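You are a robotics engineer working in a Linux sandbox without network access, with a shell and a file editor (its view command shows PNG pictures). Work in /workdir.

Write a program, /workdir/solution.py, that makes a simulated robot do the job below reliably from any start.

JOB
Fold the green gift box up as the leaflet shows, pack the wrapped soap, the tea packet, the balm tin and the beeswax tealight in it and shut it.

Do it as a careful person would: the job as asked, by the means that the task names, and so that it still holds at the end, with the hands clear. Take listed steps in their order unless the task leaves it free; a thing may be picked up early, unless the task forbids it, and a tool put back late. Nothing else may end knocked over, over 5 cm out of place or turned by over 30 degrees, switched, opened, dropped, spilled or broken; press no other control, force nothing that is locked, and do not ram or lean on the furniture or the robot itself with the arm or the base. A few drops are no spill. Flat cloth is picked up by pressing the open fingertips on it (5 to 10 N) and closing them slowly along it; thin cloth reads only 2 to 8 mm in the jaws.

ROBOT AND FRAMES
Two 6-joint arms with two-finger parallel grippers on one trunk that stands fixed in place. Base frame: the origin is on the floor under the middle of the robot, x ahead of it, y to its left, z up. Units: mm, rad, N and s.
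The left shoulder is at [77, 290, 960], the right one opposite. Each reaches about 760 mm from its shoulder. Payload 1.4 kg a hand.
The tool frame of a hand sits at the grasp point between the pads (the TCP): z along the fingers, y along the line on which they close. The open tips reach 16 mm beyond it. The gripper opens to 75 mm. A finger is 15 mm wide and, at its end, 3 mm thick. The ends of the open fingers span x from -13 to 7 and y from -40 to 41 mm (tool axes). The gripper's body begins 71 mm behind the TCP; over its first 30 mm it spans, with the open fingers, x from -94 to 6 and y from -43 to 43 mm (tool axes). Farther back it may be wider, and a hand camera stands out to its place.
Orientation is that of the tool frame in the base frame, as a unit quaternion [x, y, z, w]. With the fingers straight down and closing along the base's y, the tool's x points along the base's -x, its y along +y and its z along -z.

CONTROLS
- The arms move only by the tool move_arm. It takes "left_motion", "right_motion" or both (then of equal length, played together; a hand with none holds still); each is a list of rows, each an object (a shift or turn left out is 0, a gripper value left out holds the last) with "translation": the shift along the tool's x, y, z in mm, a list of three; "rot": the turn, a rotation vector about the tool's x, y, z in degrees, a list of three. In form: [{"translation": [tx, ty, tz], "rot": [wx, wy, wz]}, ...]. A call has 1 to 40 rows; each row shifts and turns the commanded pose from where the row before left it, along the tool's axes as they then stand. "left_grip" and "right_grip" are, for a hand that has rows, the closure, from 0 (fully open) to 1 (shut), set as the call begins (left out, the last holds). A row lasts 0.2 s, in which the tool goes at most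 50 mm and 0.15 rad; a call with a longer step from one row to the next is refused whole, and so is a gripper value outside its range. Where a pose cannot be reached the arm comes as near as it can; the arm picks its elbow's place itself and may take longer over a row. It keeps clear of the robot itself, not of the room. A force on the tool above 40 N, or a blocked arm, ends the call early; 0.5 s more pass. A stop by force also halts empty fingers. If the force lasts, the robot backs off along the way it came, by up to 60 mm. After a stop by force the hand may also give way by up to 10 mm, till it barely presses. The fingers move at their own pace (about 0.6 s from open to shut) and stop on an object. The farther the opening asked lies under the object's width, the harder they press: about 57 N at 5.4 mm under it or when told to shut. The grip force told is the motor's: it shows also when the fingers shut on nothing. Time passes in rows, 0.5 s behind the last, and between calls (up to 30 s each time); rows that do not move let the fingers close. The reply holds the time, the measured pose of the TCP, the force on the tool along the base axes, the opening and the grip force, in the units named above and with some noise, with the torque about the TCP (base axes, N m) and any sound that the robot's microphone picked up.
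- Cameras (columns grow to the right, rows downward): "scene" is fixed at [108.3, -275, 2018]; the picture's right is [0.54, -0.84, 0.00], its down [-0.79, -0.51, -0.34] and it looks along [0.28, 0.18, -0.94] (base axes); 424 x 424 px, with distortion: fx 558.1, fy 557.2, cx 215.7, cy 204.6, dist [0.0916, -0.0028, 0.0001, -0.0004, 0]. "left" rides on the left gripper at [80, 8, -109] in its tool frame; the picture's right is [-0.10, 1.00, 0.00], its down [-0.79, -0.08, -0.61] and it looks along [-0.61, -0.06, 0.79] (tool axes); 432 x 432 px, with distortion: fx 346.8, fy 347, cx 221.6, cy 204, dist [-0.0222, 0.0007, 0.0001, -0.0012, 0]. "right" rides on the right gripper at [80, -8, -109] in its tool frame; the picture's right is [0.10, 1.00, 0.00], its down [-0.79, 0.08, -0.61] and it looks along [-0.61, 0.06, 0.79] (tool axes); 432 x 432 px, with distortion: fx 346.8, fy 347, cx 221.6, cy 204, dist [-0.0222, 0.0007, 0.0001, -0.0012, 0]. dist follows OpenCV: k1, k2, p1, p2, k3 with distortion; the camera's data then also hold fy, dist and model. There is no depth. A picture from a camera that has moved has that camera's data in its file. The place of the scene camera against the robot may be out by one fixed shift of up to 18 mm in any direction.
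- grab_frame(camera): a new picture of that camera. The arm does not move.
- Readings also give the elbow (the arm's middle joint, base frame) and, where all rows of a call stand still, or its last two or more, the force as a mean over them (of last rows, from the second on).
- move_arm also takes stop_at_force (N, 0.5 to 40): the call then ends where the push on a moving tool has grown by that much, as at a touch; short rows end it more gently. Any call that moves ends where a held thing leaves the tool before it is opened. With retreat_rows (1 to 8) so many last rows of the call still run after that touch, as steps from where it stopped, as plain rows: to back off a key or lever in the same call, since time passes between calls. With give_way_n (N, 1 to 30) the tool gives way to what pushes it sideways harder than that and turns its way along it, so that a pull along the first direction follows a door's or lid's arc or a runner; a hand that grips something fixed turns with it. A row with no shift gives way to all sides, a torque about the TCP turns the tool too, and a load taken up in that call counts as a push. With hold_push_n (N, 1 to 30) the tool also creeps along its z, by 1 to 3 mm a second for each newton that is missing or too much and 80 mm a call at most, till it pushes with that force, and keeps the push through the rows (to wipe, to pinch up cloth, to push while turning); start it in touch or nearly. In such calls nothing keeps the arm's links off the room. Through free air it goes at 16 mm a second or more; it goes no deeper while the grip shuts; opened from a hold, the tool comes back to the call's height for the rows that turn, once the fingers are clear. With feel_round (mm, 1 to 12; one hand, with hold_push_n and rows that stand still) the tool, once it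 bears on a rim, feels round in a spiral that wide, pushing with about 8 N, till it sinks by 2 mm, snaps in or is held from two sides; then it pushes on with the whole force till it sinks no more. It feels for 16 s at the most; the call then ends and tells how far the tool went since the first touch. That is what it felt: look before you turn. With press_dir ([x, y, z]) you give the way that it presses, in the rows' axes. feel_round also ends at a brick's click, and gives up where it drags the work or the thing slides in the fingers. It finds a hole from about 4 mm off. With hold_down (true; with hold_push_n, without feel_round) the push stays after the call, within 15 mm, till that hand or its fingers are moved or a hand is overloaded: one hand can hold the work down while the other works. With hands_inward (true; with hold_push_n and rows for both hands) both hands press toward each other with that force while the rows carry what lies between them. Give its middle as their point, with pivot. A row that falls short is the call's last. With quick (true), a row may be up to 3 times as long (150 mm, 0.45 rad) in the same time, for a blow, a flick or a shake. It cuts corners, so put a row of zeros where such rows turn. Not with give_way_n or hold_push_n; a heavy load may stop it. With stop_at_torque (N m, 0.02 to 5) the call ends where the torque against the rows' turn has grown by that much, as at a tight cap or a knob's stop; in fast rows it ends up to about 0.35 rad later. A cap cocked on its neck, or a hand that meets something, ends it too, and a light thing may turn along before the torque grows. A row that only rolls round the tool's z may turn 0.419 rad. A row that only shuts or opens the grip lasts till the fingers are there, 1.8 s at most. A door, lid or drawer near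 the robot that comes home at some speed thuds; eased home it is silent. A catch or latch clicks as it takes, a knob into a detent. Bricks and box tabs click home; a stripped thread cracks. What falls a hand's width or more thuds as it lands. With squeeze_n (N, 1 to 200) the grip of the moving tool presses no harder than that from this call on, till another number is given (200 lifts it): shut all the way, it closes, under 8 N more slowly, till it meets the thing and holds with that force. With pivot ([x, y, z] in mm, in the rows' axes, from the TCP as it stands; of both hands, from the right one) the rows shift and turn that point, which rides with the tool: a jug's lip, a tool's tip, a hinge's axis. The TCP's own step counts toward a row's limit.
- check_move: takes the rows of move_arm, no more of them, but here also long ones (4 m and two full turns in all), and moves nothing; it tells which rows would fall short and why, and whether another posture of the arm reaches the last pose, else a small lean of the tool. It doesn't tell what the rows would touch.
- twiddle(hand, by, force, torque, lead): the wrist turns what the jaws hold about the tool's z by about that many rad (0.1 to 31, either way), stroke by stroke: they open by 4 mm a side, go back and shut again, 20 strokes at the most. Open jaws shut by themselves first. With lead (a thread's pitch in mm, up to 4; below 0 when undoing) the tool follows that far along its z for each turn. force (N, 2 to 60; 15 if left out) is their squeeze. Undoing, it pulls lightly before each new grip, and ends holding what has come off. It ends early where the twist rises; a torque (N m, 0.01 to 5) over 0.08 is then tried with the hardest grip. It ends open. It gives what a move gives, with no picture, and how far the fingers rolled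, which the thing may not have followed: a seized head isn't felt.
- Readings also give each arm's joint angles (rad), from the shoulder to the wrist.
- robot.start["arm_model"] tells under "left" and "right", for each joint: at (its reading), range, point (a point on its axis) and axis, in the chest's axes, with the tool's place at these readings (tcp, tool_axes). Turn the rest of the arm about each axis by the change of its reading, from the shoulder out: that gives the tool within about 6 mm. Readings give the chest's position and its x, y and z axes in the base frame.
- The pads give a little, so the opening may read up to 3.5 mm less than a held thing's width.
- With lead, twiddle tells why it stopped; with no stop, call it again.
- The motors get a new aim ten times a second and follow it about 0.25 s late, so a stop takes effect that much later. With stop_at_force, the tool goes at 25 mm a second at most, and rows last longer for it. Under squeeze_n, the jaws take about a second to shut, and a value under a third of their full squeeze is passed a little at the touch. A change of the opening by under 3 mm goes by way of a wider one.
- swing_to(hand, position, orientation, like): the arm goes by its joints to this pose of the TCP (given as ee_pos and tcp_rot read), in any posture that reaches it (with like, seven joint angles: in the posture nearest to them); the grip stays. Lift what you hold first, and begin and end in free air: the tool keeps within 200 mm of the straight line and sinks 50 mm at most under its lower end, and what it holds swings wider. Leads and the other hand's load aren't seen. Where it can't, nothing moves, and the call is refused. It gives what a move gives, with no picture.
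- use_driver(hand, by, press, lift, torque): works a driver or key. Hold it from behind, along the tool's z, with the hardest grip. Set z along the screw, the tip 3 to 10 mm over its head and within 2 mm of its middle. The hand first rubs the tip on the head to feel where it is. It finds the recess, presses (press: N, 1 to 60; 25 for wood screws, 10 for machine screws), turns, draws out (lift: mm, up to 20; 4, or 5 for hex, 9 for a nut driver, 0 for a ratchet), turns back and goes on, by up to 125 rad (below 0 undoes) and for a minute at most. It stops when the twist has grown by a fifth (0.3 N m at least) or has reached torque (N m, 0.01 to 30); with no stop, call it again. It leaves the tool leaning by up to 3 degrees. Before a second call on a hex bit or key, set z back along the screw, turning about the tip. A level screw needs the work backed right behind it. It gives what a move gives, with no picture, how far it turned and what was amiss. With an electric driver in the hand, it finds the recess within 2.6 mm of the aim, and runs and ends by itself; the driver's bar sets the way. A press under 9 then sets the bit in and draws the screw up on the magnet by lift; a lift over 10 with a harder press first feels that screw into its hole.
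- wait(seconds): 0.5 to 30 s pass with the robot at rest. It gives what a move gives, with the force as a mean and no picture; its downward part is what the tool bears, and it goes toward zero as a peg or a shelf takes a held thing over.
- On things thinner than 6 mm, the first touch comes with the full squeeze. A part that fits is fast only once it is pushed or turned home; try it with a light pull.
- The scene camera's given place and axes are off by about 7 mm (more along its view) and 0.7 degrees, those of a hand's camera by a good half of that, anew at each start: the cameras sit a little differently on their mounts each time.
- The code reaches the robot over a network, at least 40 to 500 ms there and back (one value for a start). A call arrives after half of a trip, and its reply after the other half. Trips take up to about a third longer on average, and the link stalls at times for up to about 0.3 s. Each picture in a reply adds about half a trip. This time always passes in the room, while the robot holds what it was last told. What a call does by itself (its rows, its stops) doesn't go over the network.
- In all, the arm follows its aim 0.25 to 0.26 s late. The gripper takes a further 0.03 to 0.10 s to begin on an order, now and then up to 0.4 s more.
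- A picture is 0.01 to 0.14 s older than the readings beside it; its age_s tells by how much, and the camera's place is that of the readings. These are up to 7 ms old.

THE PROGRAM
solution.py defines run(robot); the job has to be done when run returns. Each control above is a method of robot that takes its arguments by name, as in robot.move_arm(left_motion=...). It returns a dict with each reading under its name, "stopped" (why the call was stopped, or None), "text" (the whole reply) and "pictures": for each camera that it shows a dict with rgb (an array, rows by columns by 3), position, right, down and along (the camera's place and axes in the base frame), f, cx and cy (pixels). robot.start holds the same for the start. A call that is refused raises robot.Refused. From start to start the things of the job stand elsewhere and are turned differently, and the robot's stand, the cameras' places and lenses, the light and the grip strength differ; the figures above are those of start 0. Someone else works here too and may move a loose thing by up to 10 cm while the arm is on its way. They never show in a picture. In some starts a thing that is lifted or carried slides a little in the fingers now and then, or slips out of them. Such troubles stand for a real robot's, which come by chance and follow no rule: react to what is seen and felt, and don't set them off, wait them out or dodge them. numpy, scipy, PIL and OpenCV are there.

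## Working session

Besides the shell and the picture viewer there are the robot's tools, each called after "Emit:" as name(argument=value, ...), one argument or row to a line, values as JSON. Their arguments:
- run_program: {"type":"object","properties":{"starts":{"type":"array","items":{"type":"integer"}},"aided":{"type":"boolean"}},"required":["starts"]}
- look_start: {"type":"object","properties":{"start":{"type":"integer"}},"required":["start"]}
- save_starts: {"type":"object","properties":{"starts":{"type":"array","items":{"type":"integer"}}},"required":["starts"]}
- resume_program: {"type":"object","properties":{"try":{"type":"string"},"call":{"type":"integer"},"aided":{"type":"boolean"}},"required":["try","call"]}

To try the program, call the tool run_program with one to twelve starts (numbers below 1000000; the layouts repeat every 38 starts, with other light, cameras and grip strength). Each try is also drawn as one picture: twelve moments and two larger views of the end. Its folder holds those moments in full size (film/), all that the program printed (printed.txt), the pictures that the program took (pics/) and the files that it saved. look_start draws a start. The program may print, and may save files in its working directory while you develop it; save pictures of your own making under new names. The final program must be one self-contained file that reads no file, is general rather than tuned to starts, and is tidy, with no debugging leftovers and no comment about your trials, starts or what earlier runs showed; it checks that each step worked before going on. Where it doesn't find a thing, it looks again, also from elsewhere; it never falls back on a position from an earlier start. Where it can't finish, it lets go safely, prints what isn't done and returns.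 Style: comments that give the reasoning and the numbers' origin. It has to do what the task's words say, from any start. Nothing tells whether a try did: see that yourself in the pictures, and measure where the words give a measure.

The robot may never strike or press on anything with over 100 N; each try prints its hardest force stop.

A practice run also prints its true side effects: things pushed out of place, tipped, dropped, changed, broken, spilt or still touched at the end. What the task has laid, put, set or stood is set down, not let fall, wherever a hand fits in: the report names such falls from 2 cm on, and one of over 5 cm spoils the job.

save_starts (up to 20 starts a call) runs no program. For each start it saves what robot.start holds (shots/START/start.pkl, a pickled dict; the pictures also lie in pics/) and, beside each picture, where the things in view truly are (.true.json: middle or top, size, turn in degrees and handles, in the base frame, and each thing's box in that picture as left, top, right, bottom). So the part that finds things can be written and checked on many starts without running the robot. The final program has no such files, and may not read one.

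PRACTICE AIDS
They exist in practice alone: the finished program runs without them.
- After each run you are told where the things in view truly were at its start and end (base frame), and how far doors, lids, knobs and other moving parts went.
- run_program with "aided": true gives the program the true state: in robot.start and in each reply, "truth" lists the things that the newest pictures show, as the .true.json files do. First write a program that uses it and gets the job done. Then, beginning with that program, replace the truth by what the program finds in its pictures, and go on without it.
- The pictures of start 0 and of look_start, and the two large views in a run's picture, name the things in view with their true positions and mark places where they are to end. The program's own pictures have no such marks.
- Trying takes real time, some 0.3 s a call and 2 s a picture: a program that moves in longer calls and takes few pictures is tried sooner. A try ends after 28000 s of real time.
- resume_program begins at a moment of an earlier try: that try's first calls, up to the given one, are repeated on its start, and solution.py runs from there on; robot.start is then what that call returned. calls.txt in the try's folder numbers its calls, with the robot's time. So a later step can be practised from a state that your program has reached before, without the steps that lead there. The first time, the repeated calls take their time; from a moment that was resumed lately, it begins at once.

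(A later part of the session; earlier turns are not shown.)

```bash
cd /workdir; cat src/i_fold.py
```

```text
# ---------------------------------------------------------------- folding

# A crease that has been bent to an angle springs back to 0.62 of what lay beyond 13 degrees.
# So each panel is folded well past the upright, and then stands by itself.
def rest_angle(bent_to):
    return 0.62 * (bent_to - 13)


# For each kind of panel: its length from the crease, the moment at which that
# crease yields (N mm), and where along the crease a hand may work.
FOLDS = {'side': (49.6, 170, (0, -35, 35)), 'wing': (42, 150, (0, -15, 15)), 'flap': (41.5, 200, (0, -35, 35)),
         'top': (55.3, 220, (0,)), 'front': (50.5, 230, (0,))}
FLIPS = (1, -1)  # the two ways round that the hand can be


def straddle(out, flip, lean, tilt):
    """Fingers down and closing along `out`; lean turns the tool about that line, tilt lifts the outer finger."""
    upright = np.column_stack([cross(EZ, flip * out), flip * out, -EZ])
    return turn(cross(out, EZ) * tilt * DEG) @ turn(out * lean * DEG) @ upright


def hold_spots(box, name):
    """Where the card can be held down while a panel is worked, as (need, x, y, z).

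    The need (N) keeps the box from sliding, at a friction of 0.5, and from lifting behind the finger.
    """
    if name.startswith('wing'):
        spots = [(18, -32 * PANELS[name][2][0], y) for y in (140, 165, 195, 225)]
    elif name.startswith('side'):
        spots = [(18, x, y) for x in (-45, 0, 45) for y in (-50, 0, 50)] + [(23, 0, 95), (23, 0, -95)]
    elif name == 'top':
        spots = [(15, 0, 0), (15, 0, 25), (18, 0, 95), (20, 0, 140)]
    elif name == 'front':
        spots = [(15, x, y) for x in (-35, 0, 35) for y in (-10, 5, 20)]
    elif name == 'inner':
        spots = [(14, 0, 30), (18, 0, 95), (19, 0, 110)]
    elif name == 'back':
        spots = [(1100 / (69 + y), x, y) for x in (-20, 0, 20) for y in (-20, -5, 10)]
    elif is_locked(box):
        return [(10, x, -65, 53) for x in (-50, 0, 50)] + [(10, x, -20, CARD) for x in (-40, 40)]
    else:
        spots = [(10, 0, y) for y in (10, 95, -95, 170, 220)]
    return [(*spot, CARD) for spot in spots if lies_flat(box, spot[2])]


def lies_flat(box, y):
    """Whether the card's middle strip lies on the table at y."""
    return all(box.angles[name] < 6 for name, beyond in (('front', y < -69), ('back', y > 69), ('lid', y > 118)) if beyond)


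def is_locked(box):
    return box.angles['front'] > 82 and box.bend('top') > 160


class PanelStep(Step):
    """A step that turns a panel about a crease that lies on the table."""

    def __init__(self, box, name):
        super().__init__(box, name)
        self.length, self.moment, self.spots = FOLDS[name.rstrip('+-')]
        self.crease, self.out, self.along = self.box.crease(name)
        self.start = self.box.bend(name)

    def axes_and_corner(self, flip, lean, tilt):
        return straddle(self.out, flip, lean, tilt), low_corner(straddle(self.out, flip, lean, 0))


class Lever(PanelStep):
    """Lever a flat panel up with one hand: one fingertip pins the card, the other grips the panel's edge and rises."""

    def __init__(self, box, name):
        super().__init__(box, name)
        self.opening, play = (75, 4.5) if self.length > 45 else (70, 6.5)
        self.pin = self.crease * [1, 1, 0] - self.out * (self.opening + 1.5 - self.length * cos(self.start) - play)
        self.result = {name: 53 if name == 'flap' else 17}
        self.footing = [self.pin]
        # The hand's tilt in each stroke. Two take a panel far enough for a fingertip to fit under
        # it; at the wall's top two creases share the bend, which must then be twice as large.
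        self.tops = {'flap': (22, 28, 28, 28), 'top': (36, 42)}.get(name, (22, 28))
        ways = list(product(self.spots, FLIPS, (0, 15, -15, 25, -25, 35, -35)))
        keys = [[self.pose(way, 0), self.pose(way, self.tops[-1], opening=62), self.pose(way, 0, 50)] for way in ways]
        self.work = Part(ways, [0.1 * abs(lean) + 0.05 * abs(spot) for spot, _, lean in ways], keys, 70,
                         self.box.cloud([name]), need=15 if name == 'top' else 24)

    def pose(self, way, tilt, height=0, force=0, opening=None):
        spot, flip, lean = way
        axes, corner = self.axes_and_corner(flip, lean, tilt)
        point = [corner, -flip * ((opening or self.opening) / 2 + 1.5), 16]
        return Pose(self.pin + self.along * spot + EZ * (CARD + height), axes, point, -EZ * force)

    def perform(self, rig, plan):
        way = plan.way
        level = -np.arcsin(CARD / self.opening) / DEG - 0.3  # both tips down: one on the card, one on the table
        hand, _ = self.take_up(rig, plan, self.pose(way, level, 50), self.opening)
        hand.glide(self.pose(way, level, 8))
        hand.settle(self.pose(way, level, 6))
        state = (level, 24, self.opening)  # tilt, force, opening
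        hand.play([self.pose(way, level, height) for height in (4, 2, 0, -2, -3)]
                  + [self.pose(way, level, 0, 24 * share) for share in (0.25, 0.5, 0.75, 1, 1)])

        def rock(tilt, force=24, opening=None, grip=None, pace=3, **options):
            nonlocal state
            goal = (tilt, force, opening or hand.arm.opening)
            steps = blend(state, goal, int(max(3, abs(tilt - state[0]) / pace)))
            hand.play([self.pose(way, tilt, 0, force, opening) for tilt, force, opening in steps], grip, **options)
            state = goal
            dbg_at(rig, 'rock %.0f op %.1f pin %s' % (tilt, hand.arm.opening, hand.where(self.pose(way, 0, opening=hand.arm.opening).point) - self.pose(way, 0).place), self.name, *['inner'] * (self.name == 'top'))  #DBG

        # Take the weight off the outer finger, or friction keeps it from closing.
        for _ in range(4):
            pin = self.pose(way, level).point + [0, way[1] * 1.5, 0]
            lever = hand.arm.where(ZERO) - hand.arm.where(pin)
            if (hand.arm.torque + cross(lever, hand.arm.force) / 1000) @ rig.box.axes @ self.along < 0.6:
                break
            level += 0.5
            rock(level)
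        for stroke, top in enumerate(self.tops, 1):
            rock(level, opening=hand.arm.opening - 6, grip=0, squeeze_n=13)
            rock(level)
            rock(top)
            slipped = hand.arm.opening < self.length - 6
            state = (top, 24, hand.arm.opening)
            rock(top, opening=self.opening, grip=self.opening, squeeze_n=200)
            if slipped or stroke == len(self.tops):
                break
            rock(level, 20, pace=4)
            crept = hand.where(self.pose(way, level).point) - self.pose(way, level).place
            self.pin = self.pin + 0.7 * crept * [1, 1, 0]
        hand.play([self.pose(way, top, 0, 24 * share) for share in (0.6, 0.3, 0)]
                  + [self.pose(way, top, height) for height in (10, 30, 50, 70)])


class Overfold(PanelStep):
    """Push a panel up and over with the shut fingertips, while the other hand holds the card down."""

    def __init__(self, box, name, end):
        super().__init__(box, name)
        self.end, self.flat = end, self.start < 7
        self.depth = min(11, self.length * sin(self.start) - 1)  # of the fingertips below the panel's edge
        self.before = self.tip(self.start, self.depth) + [14, 1]
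        kin = ['front', 'top', 'inner', 'tab+', 'tab-'] if name in ('top', 'front') else [name]
        self.result = {name: rest_angle(end)}
        if name == 'top':
            self.result = {'front': box.angles['front'], 'top': rest_angle(end), 'inner': 0}
        elif name == 'front':
            self.result['top'] = 72
        elif name.startswith('side'):  # its ears catch on the base as it goes over
            self.result.update({ear + name[-1]: box.angles[ear + name[-1]] or -15 for ear in ('front ear', 'back ear')})
        if self.start < 20:
            self.footing = [self.crease + self.out * (self.length + 20) + self.along * spot for spot in self.spots]
        angles = [self.start, max(self.start, 60), min(100, end), end]
        ways = list(product(self.spots, FLIPS, (0, 15, -15, 30, -30), (-10, -3, 4, 10) if self.flat else (-20, -10, -3, 6)))
        places = [self.before + [0, 50], self.before] + [self.tip(angle, self.depth) for angle in angles[1:]]
        self.work = Part(ways, [0.04 * abs(spot) + 0.1 * abs(lean) + 0.2 * abs(tilt + 5) for spot, _, lean, tilt in ways],
                         [[self.pose(way, place) for place in places] for way in ways], 0, self.box.cloud(kin), shortlist=60)
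        self.help = holding(hold_spots(box, name), np.vstack([self.box.bent({name: angle}).cloud() for angle in angles]))

    def tip(self, angle, depth):
        """Where the fingertips are, out from the crease and above it, with the panel at an angle."""
        if angle <= 90:
            return np.array([self.length * cos(angle) + 1, self.length * sin(angle) - depth])
        return (self.length - 11) * np.array([cos(angle - 2.5), sin(angle - 2.5)])

    def pose(self, way, place, force=ZERO):
        spot, flip, lean, tilt = way
        axes, corner = self.axes_and_corner(flip, lean, tilt)
        return Pose(self.crease + self.along * spot + self.out * place[0] + EZ * place[1], axes, [corner, -2 * flip, 16], force)

    def slant(self, way, spots):
        """How far the line from a hold to the panel's edge runs askew."""
        line = self.crease + self.along * way[0] + self.out * self.length - spots
        return line @ self.along / (line @ self.out)

    def mismatch(self, way, other_ways):
        # The box swivels about a hold that is out of line with the push.
        return 60 * np.maximum(0, np.abs(self.slant(way, np.array([spot for spot, _ in other_ways]))) - 0.12)

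    def perform(self, rig, plan):
        way, start, depth = plan.way, self.start, self.depth
        lift = self.moment / self.length
        outward = self.out + self.along * self.slant(way, np.array(plan.other_way[0]))

        def radial(angle):
            return outward * cos(angle) + EZ * sin(angle)

        hand, hold = self.take_up(rig, plan, self.pose(way, self.before + [0, 50]), 0)
        hand.glide(self.pose(way, self.before + [0, 4]))
        hand.settle(self.pose(way, self.before + [0, 3]), 2.5)
        if self.flat:
            if not any(self.raise_edge(hand, way, radial) for _ in range(3)):
                raise Trouble('the fingers slip off the edge of the ' + self.name)
            start, depth = 13, self.length * sin(13) - 1

        def push(angle):
            force = radial(angle + 90) * lift * min(1, (angle - start) / 20) - radial(angle) * 4.5 * np.clip((85 - angle) / 45, 0, 1)
            return self.pose(way, self.tip(angle, depth), force)

        hand.glide(self.pose(way, self.tip(start, depth)), 5)
        poses = [self.pose(way, self.tip(start, depth), -self.out * force) for force in (1.5, 3, 4.5, 4.5)]
        angle = start
        for goal in sorted({min(goal, self.end) for goal in (65, 100, 130, 180) if goal > start}):
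            hand.play(poses + [push(a) for a in blend(angle, goal, int((goal - angle) / 7) + 1)])
            angle, poses = goal, []
            if angle > 70:
                hand.settle(push(angle), *((1.5, 5) if angle == self.end else (4, 1)))
            dbg_at(rig, 'push %d %s' % (angle, hand.where(push(angle).point) - push(angle).place), self.name)  #DBG
        # Follow the panel back as it springs, so that it does not flick the box about.
        hand.untrim()
        hand.play([self.pose(way, self.tip(angle - back, depth), radial(angle - back + 90) * lift * max(0, 1 - back / 50))
                   for back in range(5, 70, 10)]
                  + [self.pose(way, self.tip(angle - 70, depth) + [8, height]) for height in (20, 45)])
        hold.release()

    def raise_edge(self, hand, way, radial):
        """Press on a flat panel's edge, and take it up by friction until it stays open enough to get under."""
        length, top = self.length, 55 if self.name == 'top' else 40
        lift = self.moment / length
        squeeze = max(6.5, lift / 0.7 + 1)  # the pads hold on card at a friction of about 0.8

        def tip():
            offset = hand.where(self.pose(way, ZERO).point) - self.crease
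            return np.array([offset @ self.out, offset[2]])

        approach = ((10, 0), (7, 1), (4, 2), (1, 2), (1, 4), (1, squeeze), (1, squeeze))
        hand.play([self.pose(way, [length + 10, z]) for z in (1, -1, -3)]
                  + [self.pose(way, [length + gap, -1.5], -EZ * 4 - radial(0) * force) for gap, force in approach])
        felt = np.array([tip()[0] - length - 1, 0])  # where the edge truly is
        hand.play([self.pose(way, self.tip(angle, 1.5) + felt, radial(angle + 90) * lift * min(1, angle / 12) - radial(angle) * squeeze)
                   for angle in [*range(0, top + 1, 4), top]])
        on_arc = abs(np.linalg.norm(tip() - felt) - length) < 6
        dbg_at(hand.rig, 'edge %.1f lifted %s %s' % (felt[0], tip() - felt, on_arc), self.name)  #DBG
        edge = self.tip(top, 1.5)
        away = self.pose(way, edge + [22, 0])
        hand.play([self.pose(way, edge + felt, radial(top + 90) * lift * f - radial(top) * squeeze * f * f) for f in (0.6, 0.3, 0)]
                  + [self.pose(way, edge + [10, 0]), away] + away.line_to(self.pose(way, [length + 12, 3]), 10))
        hand.settle(self.pose(way, [length + 12, 2]), 2)
        return on_arc


class FoldEar(Step):
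    """Pinch an ear of a standing side from above, and swing it in about its upright crease."""

    def __init__(self, box, name, end):
        super().__init__(box, name)
        self.side, self.start, self.end = PANELS[name][0], box.angles[name], end
        self.result = {self.side: box.angles[self.side], name: rest_angle(end - 3)}
        angles = np.linspace(self.start, end, 6)
        ways = list(product(FLIPS, (0, 12, 24, 36, -12, -24), (-30, 10, 25)))
        keys = [[self.pose(way, self.start, 50), *(self.pose(way, angle) for angle in angles), self.pose(way, 85, 50)] for way in ways]
        self.work = Part(ways, [0.1 * abs(lean) + 0.1 * max(ahead - self.start, 0) for _, lean, ahead in ways],
                         keys, 20, self.box.cloud([name]))
        self.help = holding(hold_spots(box, name), np.vstack([self.box.bent({name: angle}).cloud() for angle in angles]))

    def pose(self, way, angle, back=0):
        """lean is within the ear's plane; to spare the wrist's range, the hand may begin turned ahead of the ear."""
        flip, lean, ahead = way
        up, out = EX * PANELS[self.side][2][0], EY * PANELS[self.name][2][1]
        axes, origin = self.box.bent({self.side: 88, self.name: angle}).frame(self.name)
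        fingers, across = -(up * cos(lean) + out * sin(lean)), flip * (out * cos(lean) - up * sin(lean))
        tool = spin(up[0] * out[1] * max(ahead - angle, 0)) @ axes @ np.column_stack([across, cross(fingers, across), fingers])
        pinch = up * 116 + out * (111 if flip > 0 else 102) + EZ * CARD / 2
        return Pose(origin + axes @ pinch - tool[:, 2] * back, tool)

    def perform(self, rig, plan):
        way, angle = plan.way, self.start
        hand, hold = self.take_up(rig, plan, self.pose(way, angle, 50), 45)
        hand.settle(self.pose(way, angle, 35), 3)
        hand.glide(self.pose(way, angle), 10)
        hand.settle(self.pose(way, angle), 2)
        hand.play([self.pose(way, angle)] * 4, 0, squeeze_n=40)
        dbg_at(rig, 'pinched %.1f' % hand.arm.opening, self.name)  #DBG
        if not 1 < hand.arm.opening < 6:
            raise Trouble('the %s is not in the fingers' % self.name)
        for goal in (45, 90, self.end):
            if goal > angle + 10:
                hand.play([self.pose(way, a) for a in blend(angle, goal, int((goal - angle) / 6) + 1)])
                angle = goal
                hand.settle(self.pose(way, angle), 3, 2 if angle == self.end else 1)
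        dbg_at(rig, 'swung', self.name, self.side)  #DBG
        hand.untrim()
        hand.play([self.pose(way, a) for a in np.arange(angle - 6, 87, -6)])
        hand.play([self.pose(way, 88, back) for back in (0, 0, 0, 10, 25, 45, 60)], 22, squeeze_n=200)
        hold.release()


class RollIn(PanelStep):
    """Stand the front wall up, roll the inner wall down over the ears, and squeeze its tabs into the slots.

    One open hand does it all: its outer finger backs the front wall, its inner one works the inner wall.
    """

    LOCKED = {'side+': 90, 'side-': 90, 'front ear+': 90, 'front ear-': 90, 'front': 89, 'top': 88, 'inner': 92}

    def __init__(self, box):
        super().__init__(box, 'front')
        self.result = self.LOCKED
        self.before = self.tip(self.start) + [24, 0]
        ways = list(product(FLIPS, (0, 15, -15, 25, -25)))
        places = [self.before + [0, 70], self.before, self.tip(self.start), self.tip(60), self.tip(90)]
        keys = [[self.pose(way, place) for place in places] + [self.pose(way, [2, 12], 0)] for way in ways]
        self.work = Part(ways, [0.1 * abs(lean) for _, lean in ways], keys, 50, self.box.cloud(family('front')))
        self.help = holding(hold_spots(box, 'inner'), self.box.cloud())

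    def tip(self, angle):
        """The outer fingertip against the front wall, a little under its top."""
        height = np.interp(angle, [min(self.start, 80), 90], [self.length * sin(min(self.start, 60)) - 8, 38])
        return np.array([(height * cos(angle) + 1.5) / sin(angle), height])

    def pose(self, way, place, tilt=33, opening=JAWS, force=ZERO):
        axes, corner = self.axes_and_corner(*way, -tilt)
        return Pose(self.crease + self.out * place[0] + EZ * place[1], axes, [corner, way[0] * opening / 2, 16], force)

    def perform(self, rig, plan):
        way, out = plan.way, self.out

        def push(angle):
            share = (angle - self.start) / max(90 - self.start, 1)
            return self.pose(way, self.tip(angle), force=(-out - EZ * (angle - self.start) / 100) * 6.5 * share)

        def inner_tip():
            return hand.where([0, -way[0] * hand.arm.opening / 2, 16])[2] - self.crease[2]

        hand, hold = self.take_up(rig, plan, self.pose(way, self.before + [0, 70]), JAWS)
        hand.glide(self.pose(way, self.before))
        hand.settle(self.pose(way, self.before), 2.5)
        hand.glide(self.pose(way, self.tip(self.start)), 5)
        hand.play([push(angle) for angle in blend(self.start, 90, 8)])
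        hand.settle(push(90), 2)
        dbg_at(rig, 'upright', 'front', 'top', 'inner', 'front ear+', 'front ear-', 'side+', 'side-')  #DBG
        # With the jaws at 36 mm the inner finger lies on the inner wall, with leverage to spare.
        width, height = 36, self.tip(90)[1]
        hand.play([self.pose(way, [1, height], 33, JAWS + (width - JAWS) * f, -out * 6.5 - EZ * 2) for f in (0.2, 0.55, 0.9, 1, 1)], width)
        if hand.arm.opening > width + 4:
            raise Trouble('the inner wall has caught between the fingers')
        hand.untrim()
        force, tilt, last = 3, 33, inner_tip()
        for _ in range(14):
            force, tilt = min(force + 2.5, 20), max(0, tilt - 8)
            aim = np.clip(last - 12 - width * sin(tilt), 12, height)
            hand.play([self.pose(way, [1, aim], tilt, width, -out * 3 - EZ * force)] * 3)
            force -= 2.5 * (inner_tip() < last - 4)  # no harder while it gives
            last = inner_tip()
            dbg_at(rig, 'down %.0f N tip %.0f' % (force, last), 'front', 'top', 'inner', 'front ear+', 'front ear-')  #DBG
            if last < 17:
                break
        else:
            raise Trouble('the inner wall does not go down')
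        # The two walls together are 9 mm thick.
        hand.play([self.pose(way, [1.5, 12], 0, width + (9 - width) * f) for f in (0.15, 0.4, 0.65, 0.9, 1, 1, 1)], 0, squeeze_n=25)
        hand.play([self.pose(way, [1.5, 12], 0, 9)] * 4, 0, squeeze_n=200)
        dbg_at(rig, 'squeezed %.1f' % hand.arm.opening, 'front', 'top', 'inner')  #DBG
        hand.play([self.pose(way, [1.5 + 8 * f, 12], 0, 9 + 16 * f) for f in (0.5, 1, 1)], 25)
        dbg_at(rig, 'opened', 'front', 'top', 'inner')  #DBG
        hand.play([self.pose(way, [9.5, z], 0, 25) for z in (25, 45, 70, 90)])
        hold.release()


LEANS = list(product(FLIPS, (0, 15, -15, 30, -30)))


def outside(box, name, y, **angles):
    """The middle of a panel's outer face at y of the blank, with these creases bent."""
    return box.bent(angles).on(name, [0, y, -1])


class StandBack(Step):
    """Lift the lid by its flap, go under it with the shut fingers, and push the back wall upright."""

    def __init__(self, box):
        super().__init__(box, 'back')
        self.back, self.lid = box.angles['back'], box.angles['lid']
        self.flat = self.back + self.lid < 14
        self.result = {'back': 42, 'lid': 5}
        keys = [[self.under(way, 0, 90), self.under(way, 0), self.under(way, 0.5), self.under(way, 1)]
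                + [self.at_flap(way, 0, 40), self.at_flap(way, 1)] * self.flat for way in LEANS]
        self.work = Part(LEANS, [0.1 * abs(lean) for _, lean in LEANS], keys, 0, self.box.cloud(family('back')))
        self.help = holding(hold_spots(box, 'back'), np.vstack([self.box.bent(self.raised(f)).cloud() for f in (0, 0.5, 1)]))

    def raised(self, f):
        back, lid = (10, 8) if self.flat else (self.back, self.lid)
        return {'back': back + (93 - back) * f, 'lid': lid + (20 - lid) * min(1, 2 * f)}

    def under(self, way, f, away=0, force=ZERO):
        place = outside(self.box, 'lid', 165 - 25 * min(1, 2 * f), **self.raised(f)) + (EY + 0.1 * EZ) * away
        return Pose(place, straddle(EY, *way, 10 * f - 62), force=force)

    def at_flap(self, way, f, away=0, force=ZERO):
        place = outside(self.box, 'flap', 256, back=self.back + (32 - self.back) * f, lid=self.lid + (20 - self.lid) * f)
        return Pose(place + EY * away, straddle(EY, *way, -55), force=force)

    def perform(self, rig, plan):
        way = plan.way
        first = self.at_flap(way, 0, 45) if self.flat else self.under(way, 0, 160)
        hand, hold = self.take_up(rig, plan, first.moved(EZ * 50), 0)
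        hand.glide(first)
        if self.flat:
            def lifting(f):
                along, up = EY * cos(52 * f) + EZ * sin(52 * f), EZ * cos(52 * f) - EY * sin(52 * f)
                return self.at_flap(way, f, 0, up * 1.5 * min(1, 4 * f) - along * 3.5)

            # Once lifted, the lid stays some 25 mm off the table at its end.
            hand.settle(self.at_flap(way, 0, 40), 2.5)
            hand.glide(self.at_flap(way, 0), 8)
            hand.play([lifting(f) for f in [*np.linspace(0, 1, 14), 1, 1]])
            dbg_at(rig, 'lifted', 'back', 'lid', 'flap')  #DBG
            hand.play([lifting(f) for f in (0.85, 0.7, 0.55, 0.45)] + [self.at_flap(way, 0.4, away) for away in (10, 25, 45)])
            hand.glide(self.under(way, 0, 125))
            dbg_at(rig, 'behind', 'back', 'lid', 'flap')  #DBG

        def push(f):
            return self.under(way, f, 0, (EZ * (1 - f) - EY * (0.3 + f)) * 3)

        hand.glide(self.under(way, 0, 70))
        hand.play([self.under(way, 0.25 * f, (70 + 30 * f) * (1 - f)) for f in np.linspace(0, 1, 9)]
                  + [push(f) for f in blend(0.25, 1, 14)])
        hand.settle(push(1), 3, 2)
        dbg_at(rig, 'up', 'back', 'lid', 'flap')  #DBG
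        hand.untrim()
        hand.play([self.under(way, f) for f in (0.85, 0.7, 0.55, 0.45)] + [self.under(way, 0.4, away) for away in (20, 45, 70, 100)])
        hold.release()


class Shut(Step):
    """One open hand brings the lid over from behind; the other braces the box and tucks the flap in."""

    meetings = {0: 3, 1: 4}

    def __init__(self, box):
        super().__init__(box, 'lid')
        self.back, self.lid, self.flap = (box.angles[name] for name in ('back', 'lid', 'flap'))
        self.result = {'back': 90, 'lid': 92, 'flap': 86}
        costs, cloud = [0.2 * abs(lean) for _, lean in LEANS], ZERO[None]
        self.work = Part(LEANS, costs, [[self.behind(way, self.back, self.lid, 85, 48, away=away) for away in (50, 0)]
                                        + [self.behind(way, 90, 15, 85, 48)] + [self.astride(way, lid) for lid in (63, 76, 90)]
                                        for way in LEANS], JAWS, cloud)
        self.help = Part(LEANS, costs, [[self.tuck(way, *key) for key in ((-55, 58, 4), (-53, 40, 12), (-71, 45, 35), (-105, 80, 0))]
                                        for way in LEANS], 0, cloud)

    def behind(self, way, back, lid, reach, tilt, forward=0, down=0, brace=0, away=0):
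        """The upper fingertip on the lid, reach mm from its crease; the lower one may push the back wall with brace."""
        place = outside(self.box, 'lid', 118 + reach, back=back, lid=lid) + (EY + 0.3 * EZ) * away
        return Pose(place, straddle(EY, *way, -tilt), [0, -way[0] * 38.5, 16], -EY * forward - EZ * down,
                    (np.array([0, way[0] * 37.5, 16]), -EY * brace))

    def astride(self, way, lid, down=3.5, brace=0):
        """The upper fingertip on the lid, and the lower one behind the upright back wall, 39 mm up."""
        def span(reach):
            return outside(self.box, 'lid', 118 + reach, back=90, lid=lid) - [0, 71, 39]

        reach = brentq(lambda r: np.linalg.norm(span(r)) - 76, 40, 90)
        return self.behind(way, 90, lid, reach, np.arctan2(span(reach)[2], -span(reach)[1]) / DEG, 0, down, brace)

    def tuck(self, way, y, z, tilt, push=0, down=0):
        return Pose([0, y, z], straddle(EY, *way, tilt), [0, way[0] * 3, 16], EY * push - EZ * down)

    def flap_edge(self, flap):
        """y and z for fingertips that reach 12 mm below the flap's edge, with the lid at 63 degrees."""
        return outside(self.box, 'flap', 287.5, back=90, lid=63, flap=flap)[1:] - [0, 12]

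    def perform(self, rig, plan):
        way, front = plan.way, plan.other_way
        start = self.behind(way, self.back, self.lid, 85, 48, away=50)
        goals = {plan.hand: start.moved(EZ * 20), OTHER[plan.hand]: self.tuck(front, -100, 80, 35)}
        rig.travel({name: goal.within(rig.box) for name, goal in goals.items()}, {plan.hand: JAWS, OTHER[plan.hand]: 0})
        confirm_box(rig, OTHER[plan.hand])
        closer, tucker = (Hand(rig, name, rig.box) for name in goals)

        def both(steps):
            play_together(dict(zip((closer, tucker), zip(*steps))))
            dbg_at(rig, 'upper %s tuck %s' % (closer.where([0, -way[0] * 38.5, 16])[1:], tucker.where([0, front[0] * 3, 16])[1:]), 'back', 'lid', 'flap')  #DBG

        def folding(flap):
            force, f = min(6, 2 + (flap - self.flap) / 7), (flap - self.flap) / (108 - self.flap)
            return self.astride(way, 63, 3, force), self.tuck(front, *self.flap_edge(flap), 4 * f, force)

        tucker.glide(self.tuck(front, -76, 45, 35))
        tucker.settle(self.tuck(front, -72, 45, 35), 2)
        closer.glide(self.behind(way, self.back, self.lid, 85, 48))
        # The back wall comes up against the ears, and then the lid folds over; the front is braced meanwhile.
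        both([(self.behind(way, back, lid, 85, 48, 1.5 * f, 1.5 * f), self.tuck(front, -71, 45, 35, f))
              for back, lid, f in blend((self.back, self.lid, 0), (90, 15, 1), 10)])
        both([(self.behind(way, 90, lid, reach, tilt, 2, down), self.tuck(front, -71, 45, 35, 2))
              for lid, reach, tilt, down in blend((15, 85, 48, 2), (42, 72, 42, 3.5), 7)])
        tucker.untrim()
        both([(self.behind(way, 90, 42, 72, 42, forward, 3.5), self.tuck(front, y, z, tilt))
              for forward, y, z, tilt in blend((1, -71, 45, 35), (0, -115, 70, 25), 4)])
        both([(self.astride(way, lid), self.tuck(front, -115, z, tilt)) for lid, z, tilt in blend((45, 70, 25), (63, 80, 0), 6)])
        # With the lid at 63 degrees, the flap's edge clears the front wall as it is folded under.
        y, z = self.flap_edge(self.flap)
        settle_together({closer: self.astride(way, 63), tucker: self.tuck(front, y - 12, z, 0)}, 2, 3)
        both([(self.astride(way, 63, 3.5, force), self.tuck(front, y - gap, z, 0, force)) for gap, force in ((8, 0), (4, 0), (0, 1), (0, 2))])
        both([folding(flap) for flap in blend(self.flap, (self.flap + 108) / 2, 5)])
        both([folding(flap) for flap in blend((self.flap + 108) / 2, 108, 5)])
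        settle_together(dict(zip((closer, tucker), folding(108))), 2, 3)
        # The fingers guide the flap down behind the front wall, and slip out as the lid comes home.
        both([(self.astride(way, lid, down, 5), self.tuck(front, y, z, tilt, 5, 1))
              for lid, down, y, z, tilt in blend((63, 3, *self.flap_edge(108), 4), (75, 7, -52, 36, 12), 7)])
        both([(self.astride(way, lid, down, force), self.tuck(front, y, z, 12, force))
              for lid, down, force, y, z in blend((75, 9, 5, -52, 36), (82, 13, 2, -57, 50), 5)])
        both([(self.astride(way, lid, 13, force), self.tuck(front, y, z, 12))
              for lid, force, y, z in blend((82, 2, -57, 50), (86, 0, -100, 90), 5)])
        closer.untrim()
        closer.play([self.astride(way, 90, down) for down in (12, 13, 13, 13)])
        closer.play([self.astride(way, 90, down) for down in (10, 5, 0)]
                    + [self.astride(way, 90).moved((EZ + EY / 3) * z) for z in (5, 12, 25, 45, 70, 100)])
```

```bash
cd /workdir; cat src/j_shift.py src/k_carry.py
```

```text
# ---------------------------------------------------------------- shifting the box

def between(start, goal, f):
    return Box(start.p + (goal.p - start.p) * f, start.yaw + wrap(goal.yaw - start.yaw) * f, start.angles)


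def stages(start, goal, count=3):
    return [between(start, goal, f) for f in np.linspace(0, 1, count)]


def shift_of(start, goal):
    """The farthest that either end of the box moves (mm)."""
    return max(np.linalg.norm(goal.at(0, y, 0) - start.at(0, y, 0)) for y in (-100, 230))


class Drag(Step):
    """Slide the card along with shut fingertips pressed on it: the pads hold better than the table does.

    Two hands can turn it too. One hand alone, near the middle, only draws it along.
    """

    FORCE = 8.0
    OVERSHOOT = 1.22  # the card creeps under the pads, and follows about four fifths of the way
    meetings = {0: 0, 1: 1, 2: 2, 4: 4}

    def __init__(self, box, hands):
        super().__init__(box, 'box')

        def pressing(rows, shortlist):
            spots = [(self.FORCE, x, y, CARD) for x in (-45, 0, 45) for y in rows if lies_flat(box, y)]
            return holding(spots, self.box.cloud(), shortlist)

        self.work = pressing((150, 190, 225) if hands == 2 else (20, 95), 30)
        self.help = pressing((-95, -30, 20), 100) if hands == 2 else None

    def perform(self, rig, plan, goal):
        holds = [Hold(rig, name, way) for name, way in ((plan.hand, plan.way), (OTHER[plan.hand], plan.other_way)) if way]
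        rig.travel({**HOME, **{hold.name: hold.pose(50).within(rig.box) for hold in holds}}, dict.fromkeys(HANDS, 0))
        confirm_box(rig, plan.hand)
        start, leads = rig.box, {hold: ZERO for hold in holds}

        def spot(hold, f):
            return between(start, goal, f).at(*hold.spot)

        def play(steps):
            def pose(hold, f, height, press, pull):
                friction = unit(spot(hold, f + 0.01) - spot(hold, f) + 1e-9) * 0.5 * self.FORCE
                return Pose(spot(hold, f) + EZ * height + leads[hold] * pull, between(start, goal, f).axes @ hold.axes,
                            hold.corner, friction * pull - EZ * self.FORCE * press)

            rig.run({hold.name: [hold.arm.target(pose(hold, *step)) for step in steps] for hold in holds})

        def misses(f):
            return np.array([spot(hold, f) - hold.arm.where(hold.corner) for hold in holds]) * [1, 1, 0]

        play([(0, height, 0, 0) for height in (38, 26, 16, 10, 6, 3, 0, -2)] + [(0, 0, press, 0) for press in (0.4, 0.8, 1)])
        at_first = misses(0)
        marks = blend(0, 1, int(shift_of(start, goal) / 7) + 2)
        for part in np.split(marks, range(10, len(marks), 10)) + [[1, 1, 1]] * 3:
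            play([(f, 0, 1, 1) for f in part])
            behind = misses(part[-1]) - at_first
            dbg('  drag %.2f' % part[-1], *behind[:, :2])  #DBG
            if part[-1] == 1 and np.abs(behind).max() < 5:
                break
            leads = {hold: np.clip(leads[hold] + 0.7 * miss, -30, 30) for hold, miss in zip(holds, behind)}
        play([(1, 0, share, share ** 2) for share in (0.7, 0.4, 0.1)] + [(1, height, 0, 0) for height in (10, 30, 50, 70)])


class Tow(Step):
    """Once the front wall is locked it is stiff enough to be a handle."""

    OVERSHOOT = 1.0

    def __init__(self, box):
        super().__init__(box, 'box')
        ways = list(product((0, -35, 35), FLIPS, (0, 15, -15, 30, -30)))
        self.work = Part(ways, [0.05 * abs(x) + 0.1 * abs(lean) for x, _, lean in ways],
                         [[self.pose(way, lift) for lift in (0, 60)] for way in ways], 30, self.box.cloud(family('front')))

    def pose(self, way, lift=0):
        return Pose([way[0], -65, 30 + lift], straddle(EY, *way[1:], 0))

    def perform(self, rig, plan, goal):
        hand, _ = self.take_up(rig, plan, self.pose(plan.way, 60), 30)
        grip, start = self.pose(plan.way), rig.box
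        hand.settle(self.pose(plan.way, 45), 2.5)
        hand.glide(grip, 8)
        hand.settle(grip, 2)
        hand.play([grip] * 6, 0, squeeze_n=30)
        if not 4 < hand.arm.opening < 14:
            raise Trouble('the front wall is not in the fingers')
        hand = Hand(rig, plan.hand)
        hand.play([grip.within(box) for box in stages(start, goal, int(shift_of(start, goal) / 10) + 3)])
        hand.frame = goal
        hand.settle(grip, 3, 2)
        hand.play([self.pose(plan.way, lift) for lift in (0, 0, 0, 10, 25, 45, 65)], 30, squeeze_n=200)


def box_clearance(rig, boxes):
    """Room (mm) between the box at these places and the other things on the table."""
    cloud = Box(ZERO, 0, boxes[0].angles).cloud()
    return min(rig.room.distance(box.p + cloud @ box.axes.T).min() for box in boxes)


def ground_of(boxes):
    """Points of the box that are low enough to meet a gift, at all these places."""
    cloud = Box(ZERO, 0, boxes[0].angles).cloud()
    return np.vstack([box.p + cloud[cloud[:, 2] < 25] @ box.axes.T for box in boxes])


def gifts_in_the_way(rig, start, goal):
    """Loose gifts that the box would sweep along, or that would lie too near it at the goal."""
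    sweep, there = ground_of(stages(start, goal, 7)[1:]), ground_of([goal])
    return [gift for gift in loose_gifts(rig)
            if gift.side_distance(sweep).min() < 12 or gift.side_distance(there).min() < 30]


def best_place(rig, steps, floor):
    """The place for the box that suits the next step, and as many as may be of those after it.

    Each step that can be done there saves a shift of the box, and counts 8; a gift
    that has to make room costs 4. Gives the place and the next step's score.
    """
    box, facing = rig.box, 180 * round(rig.box.yaw / 180)
    least = min(20, box_clearance(rig, [box]))
    places = [Box((x, y), facing + yaw, box.angles)
              for x in np.arange(max(rig.room.near + 45, 310), 570, 30) for y in range(-300, 301, 50)
              for yaw in range(-30, 31, 15)]
    places = [place for place in places if abs(place.at(0, 80, 0)[1]) < 210
              and box_clearance(rig, [place]) >= 20 and box_clearance(rig, stages(box, place, 5)) >= least - 5]
    scores = {place: steps[0].plan(rig, [place], [], floor).score for place in places}
    values = {place: score - 0.01 * shift_of(box, place) - 4 * len(gifts_in_the_way(rig, box, place))
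              for place, score in scores.items() if score > floor}
    if not values:
        return box, NO_PLAN.score
    going = [place for place in values if scores[place] > GOOD + 2]
    for step in steps[1:]:
        going = sorted(going, key=values.get, reverse=True)[:40]
        later = {place: step.plan(rig, [place], [], GOOD + 2).score for place in going}
        going = [place for place in going if later[place] > GOOD + 2]
        for place in going:
            values[place] += 8 + 0.3 * min(later[place], 4)
    place = max(values, key=values.get)
    dbg('best place', place.p[:2], place.yaw, '%.0f value %.0f' % (scores[place], values[place]), 'of', len(places), len(values))  #DBG
    return place, scores[place]


def shift_box(rig, goal):
    """Take the box to a place, in as few pulls as the arms' reach allows."""
    for _ in range(4):
        for gift in gifts_in_the_way(rig, rig.box, goal):
            park(rig, gift.name, ground_of(stages(rig.box, goal, 7)))
        box = rig.box
        if is_locked(box):
            options = [(Tow(box), goal, 0)]
        else:
            options = [(Drag(box, 2), goal, 0), (Drag(box, 1), Box(goal.p, box.yaw, box.angles), 14)]
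        pulls = [(step, between(box, end, f), cost + 20 * (1 - f)) for step, end, cost in options for f in (1, 0.6, 0.3)]
        pulls = [(step.plan(rig, stages(box, between(box, end, step.OVERSHOOT)), loose_gifts(rig)), step, end, cost)
                 for step, end, cost in pulls
                 if shift_of(box, end) > 15 and box_clearance(rig, [end]) > min(10, box_clearance(rig, [box]))]
        plan, step, end, _ = max(pulls, key=lambda pull: pull[0].score - pull[3], default=(NO_PLAN,) * 4)
        dbg('shift', plan[:4], 'to', getattr(end, 'p', 0), getattr(end, 'yaw', 0))  #DBG
        if plan.score < WORST:
            raise Trouble('there is no way to shift the box')
        step.perform(rig, plan, between(box, end, step.OVERSHOOT))
        rig.box = end
        check_box(rig)
        if shift_of(rig.box, goal) < 25:
            return

# ---------------------------------------------------------------- carrying the gifts

GRIP, GRIP_HEIGHT = np.array([-2, 0, 9.0]), 11.5  # the pads' point that holds a gift, and how high up
GRIP_LEANS = np.array([10, 0, -11, -22, -32, -40])  # at -22 the flared fingers stand straightest
GRIP_AXES = np.array([straddle(EX, 1, lean, 0) for lean in GRIP_LEANS])

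# Places on the box's floor, in the order of packing. They leave room for the
# fingers in between, and for the wings and the flap along the walls.
BERTHS = {'tea packet': (-31, 32), 'soap': (-31, -21), 'balm tin': (38, 30), 'tealight': (38, -24)}
FLOOR_LOW, FLOOR_HIGH = np.array([-72, -48]), np.array([72, 60])

Carry = namedtuple('Carry', 'score hand across pick_axes place_axes goal')


def is_packed(rig, gift):
    return (np.abs(rig.box.local(gift.p)[:2]) < (66, 50)).all() and gift.p[2] > TABLE


def loose_gifts(rig):
    return [gift for gift in rig.gifts.values() if not is_packed(rig, gift)]


def grips(rig, hand, gift, across, spare, walls):
    """For each lean, the best margin with which a hand holds a gift where it lies, and the tool's axes for that.

    The jaws close across the gift or along it, and open by spare (mm) beyond it.
    """
    arm = rig.arms[hand]
    turns = range(0, 360, 20) if gift.round else (90 * across, 90 * across + 180)
    axes = np.array([spin(gift.yaw + yaw) @ GRIP_AXES for yaw in turns])
    p = gift.p + EZ * GRIP_HEIGHT - axes @ GRIP
    _, slack, points, _ = arm.solve(p, axes)
    slack = np.minimum(slack, arm.solve(p + EZ * 70, axes)[1])
    balls = arm.balls(p, axes, points, min(2 * gift.half[across] + spare, JAWS))
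    gaps = walls.query(balls[..., :3], distance_upper_bound=55)[0]
    body = np.nonzero(~ENDS)[0]
    gaps[..., body] = np.minimum(gaps[..., body], balls[..., body, 2] - TABLE - 3)
    # The balls overstate the thin fingertips by about 4 mm.
    others = [other for other in rig.gifts.values() if other.name != gift.name]
    margins = np.min([(slack - 0.08) * 120, (gaps - balls[..., 3]).min(-1), rig.clearance(balls, others) + 4], 0)
    best = (worth(margins) + np.minimum(slack, 0.6)).argmax(0)
    return margins[best, range(len(best))], axes[best, range(len(best))]


def plan_carries(rig, gift, goals):
    """The best way to carry a gift to each of some goals. It stays level, so the hand keeps its lean."""
    cloud = rig.box.cloud()
    walls = cKDTree(np.vstack([cloud[cloud[:, 2] > TABLE + 8], ZERO]))
    carries = [Carry(NO_PLAN.score, None, 0, None, None, goal) for goal in goals]
    for hand, across in product(HANDS, range(2 - gift.round)):
        picks, pick_axes = grips(rig, hand, gift, across, 24, walls)
        costs = 0.08 * np.abs(GRIP_LEANS + 11) + 4 * rig.tried[gift.name, hand, across]
        for k, goal in enumerate(goals):
            if (worth(picks) - costs).max() > carries[k].score:
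                places, place_axes = grips(rig, hand, goal, across, 8, walls)
                scores = worth(np.minimum(picks, places)) + 0.1 * worth(np.maximum(picks, places)) - costs
                lean = scores.argmax()
                if scores[lean] > carries[k].score:
                    carries[k] = Carry(scores[lean], hand, across, pick_axes[lean], place_axes[lean], goal)
    return carries


def gap_to_gifts(rig, gift):
    outline = gift.corners()[:24]
    return min([other.side_distance(outline).min() for other in rig.gifts.values() if other.name != gift.name], default=99)


def plan_packing(rig, gift):
    """The best carry to the gift's berth, or a little beside it if the others have not landed on theirs."""
    carries = []
    shifts = list(product((0, -5, 5), repeat=2))
    goals = [Gift(gift.name, rig.box.at(*np.add(BERTHS[gift.name], shift), CARD), rig.box.yaw) for shift in shifts]
    for shift, carry in zip(shifts, plan_carries(rig, gift, goals)):
        outline = rig.box.local(carry.goal.corners())[:, :2]
        margin = min(gap_to_gifts(rig, carry.goal) - 4, (outline - FLOOR_LOW).min(), (FLOOR_HIGH - outline).min())
        carries.append(carry._replace(score=carry.score + min(margin, 3) - 0.1 * np.hypot(*shift)))
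    return max(carries, key=lambda carry: carry.score)


def park(rig, name, keep_off, to_pack=False):
    """Set a gift down on free table, well off some points; with to_pack, where it is easy to pack from."""
    for _ in range(3):
        gift, nearest = rig.gifts[name], cKDTree(np.vstack([keep_off, ground_of([rig.box])])[:, :2])
        spots = table_grid((rig.room.near + 45, rig.room.right + 45), (640, 520), 35).reshape(-1, 3)
        spots = [Gift(name, spot) for spot, away in zip(spots, nearest.query(spots[:, :2])[0])
                 if away > 65 and rig.room.distance(spot[None])[0] > 60]
        values = {spot: 0.1 * min(nearest.query(spot.p[:2])[0], 110 if to_pack else 170) + 0.3 * min(gap_to_gifts(rig, spot), 45)
                  - 0.015 * np.linalg.norm(spot.p - gift.p) for spot in spots if gap_to_gifts(rig, spot) > 22}
        options = []
        for spot in sorted(values, key=values.get, reverse=True)[:40]:
            goals = [Gift(name, spot.p, yaw) for yaw in range(0, 1 if gift.round else 180, 30)]
            for carry in plan_carries(rig, gift, goals):
                if carry.score > WORST:
                    options.append((min(carry.score, 8) + values[spot], carry))
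        options = sorted(options, key=lambda option: -option[0])
        if to_pack:
            options = [(value + 2 * min(plan_packing(rig, carry.goal).score, 0), carry) for value, carry in options[:40]]
        if not options:
            raise Trouble('there is no way to move the ' + name)
        if carry_gift(rig, max(options, key=lambda option: option[0])[1]):
            return


def carry_gift(rig, carry):
    """Take a gift to its goal and see it there. False if it was not where it had been."""
    goal, name = carry.goal, carry.goal.name
    hand, gift, width = Hand(rig, carry.hand), rig.gifts[name], 2 * goal.half[carry.across]
    dbg('carry', name, '%.0f' % carry.score, carry.hand, carry.across, gift.p[:2], '->', goal.p[:2], round(goal.yaw))  #DBG

    def taking(lift):
        return Pose(gift.p + EZ * (GRIP_HEIGHT + lift), axes, GRIP)

    axes = carry.pick_axes
    rig.travel({**HOME, carry.hand: taking(55)}, {carry.hand: min(width + 24, JAWS)})
    seen = note_gift(rig, name, [rig.snap(carry.hand)], gift.p, 18)
    twist = wrap(seen.yaw - gift.yaw, 180) * (not gift.round) if seen else 0
    if not seen or abs(twist) > 15:
        seek_gift(rig, name, gift.p)
        return False
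    gift, axes = seen, spin(twist) @ axes
    hand.glide(taking(25))
    hand.settle(taking(22))
    hand.glide(taking(0), 6)
    hand.settle(taking(0), 2, 2)
    hand.play([taking(0)] * 7, 0, squeeze_n=20)
    dbg_gift(rig, name, 'gripped %.1f' % hand.arm.opening, hand.where(GRIP))  #DBG
    if abs(hand.arm.opening - width + 1) > 5:
        rig.tried[name, carry.hand, carry.across] += 1
        rig.let_go()
        seek_gift(rig, name, gift.p)
        return False
    # The jaws have centred the gift between them; the other two ways it stays as it lay.
    pose = hand.arm.pose()
    foot = (gift.p - pose.p) @ pose.axes * [1, 0, 1]
    hand.arm.load = (rig.gifts.pop(name).corners() - gift.p) @ pose.axes + foot
    place_axes = carry.place_axes @ axes.T @ pose.axes

    def setting(lift):
        return Pose(goal.p + EZ * lift, place_axes, foot)

    try:
        hand.play([taking(lift) for lift in (4, 12, 24, 38)])
        rig.travel({carry.hand: setting(72 if goal.p[2] > TABLE else 35)})
        if goal.p[2] > TABLE:
            hand.settle(setting(68), 2.5)
        hand.glide(setting(26), 10)
        hand.settle(setting(24))
        hand.glide(setting(0), 5)
        hand.settle(setting(-1.5), 2, 2)
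    except Trouble as trouble:
        print('Carrying the %s: %s' % (name, trouble))
        last = hand.where(foot)
        put_down(rig, hand, foot)
        seek_gift(rig, name, last * [1, 1, 0] + EZ * TABLE)
        return False
    dbg_gift(rig, name, 'down %.1f' % hand.arm.opening, hand.where(foot))  #DBG
    hand.play([setting(-1)] * 4, min(width + 8, JAWS), squeeze_n=200)
    hand.arm.load = np.zeros((0, 3))
    hand.untrim()
    hand.play([setting(lift) for lift in (3, 9, 18, 30, 45, 60, 75)])
    rig.gifts[name] = goal
    if not note_gift(rig, name, [rig.snap(carry.hand)], goal.p, 18):
        seek_gift(rig, name, goal.p)
    dbg_gift(rig, name, 'left', rig.gifts[name].p)  #DBG
    return True


def put_down(rig, hand, foot):
    """After a mishap: lower what the hand may still hold till it rests, and let go."""
    if hand.arm.opening > 25:
        start = hand.arm.pose()
        try:
            hand.glide(start.moved(EZ * (TABLE - hand.where(foot)[2])), 6)
        except Trouble:
            pass  # it has come to rest on something
    hand.arm.load = np.zeros((0, 3))
    rig.let_go()
```

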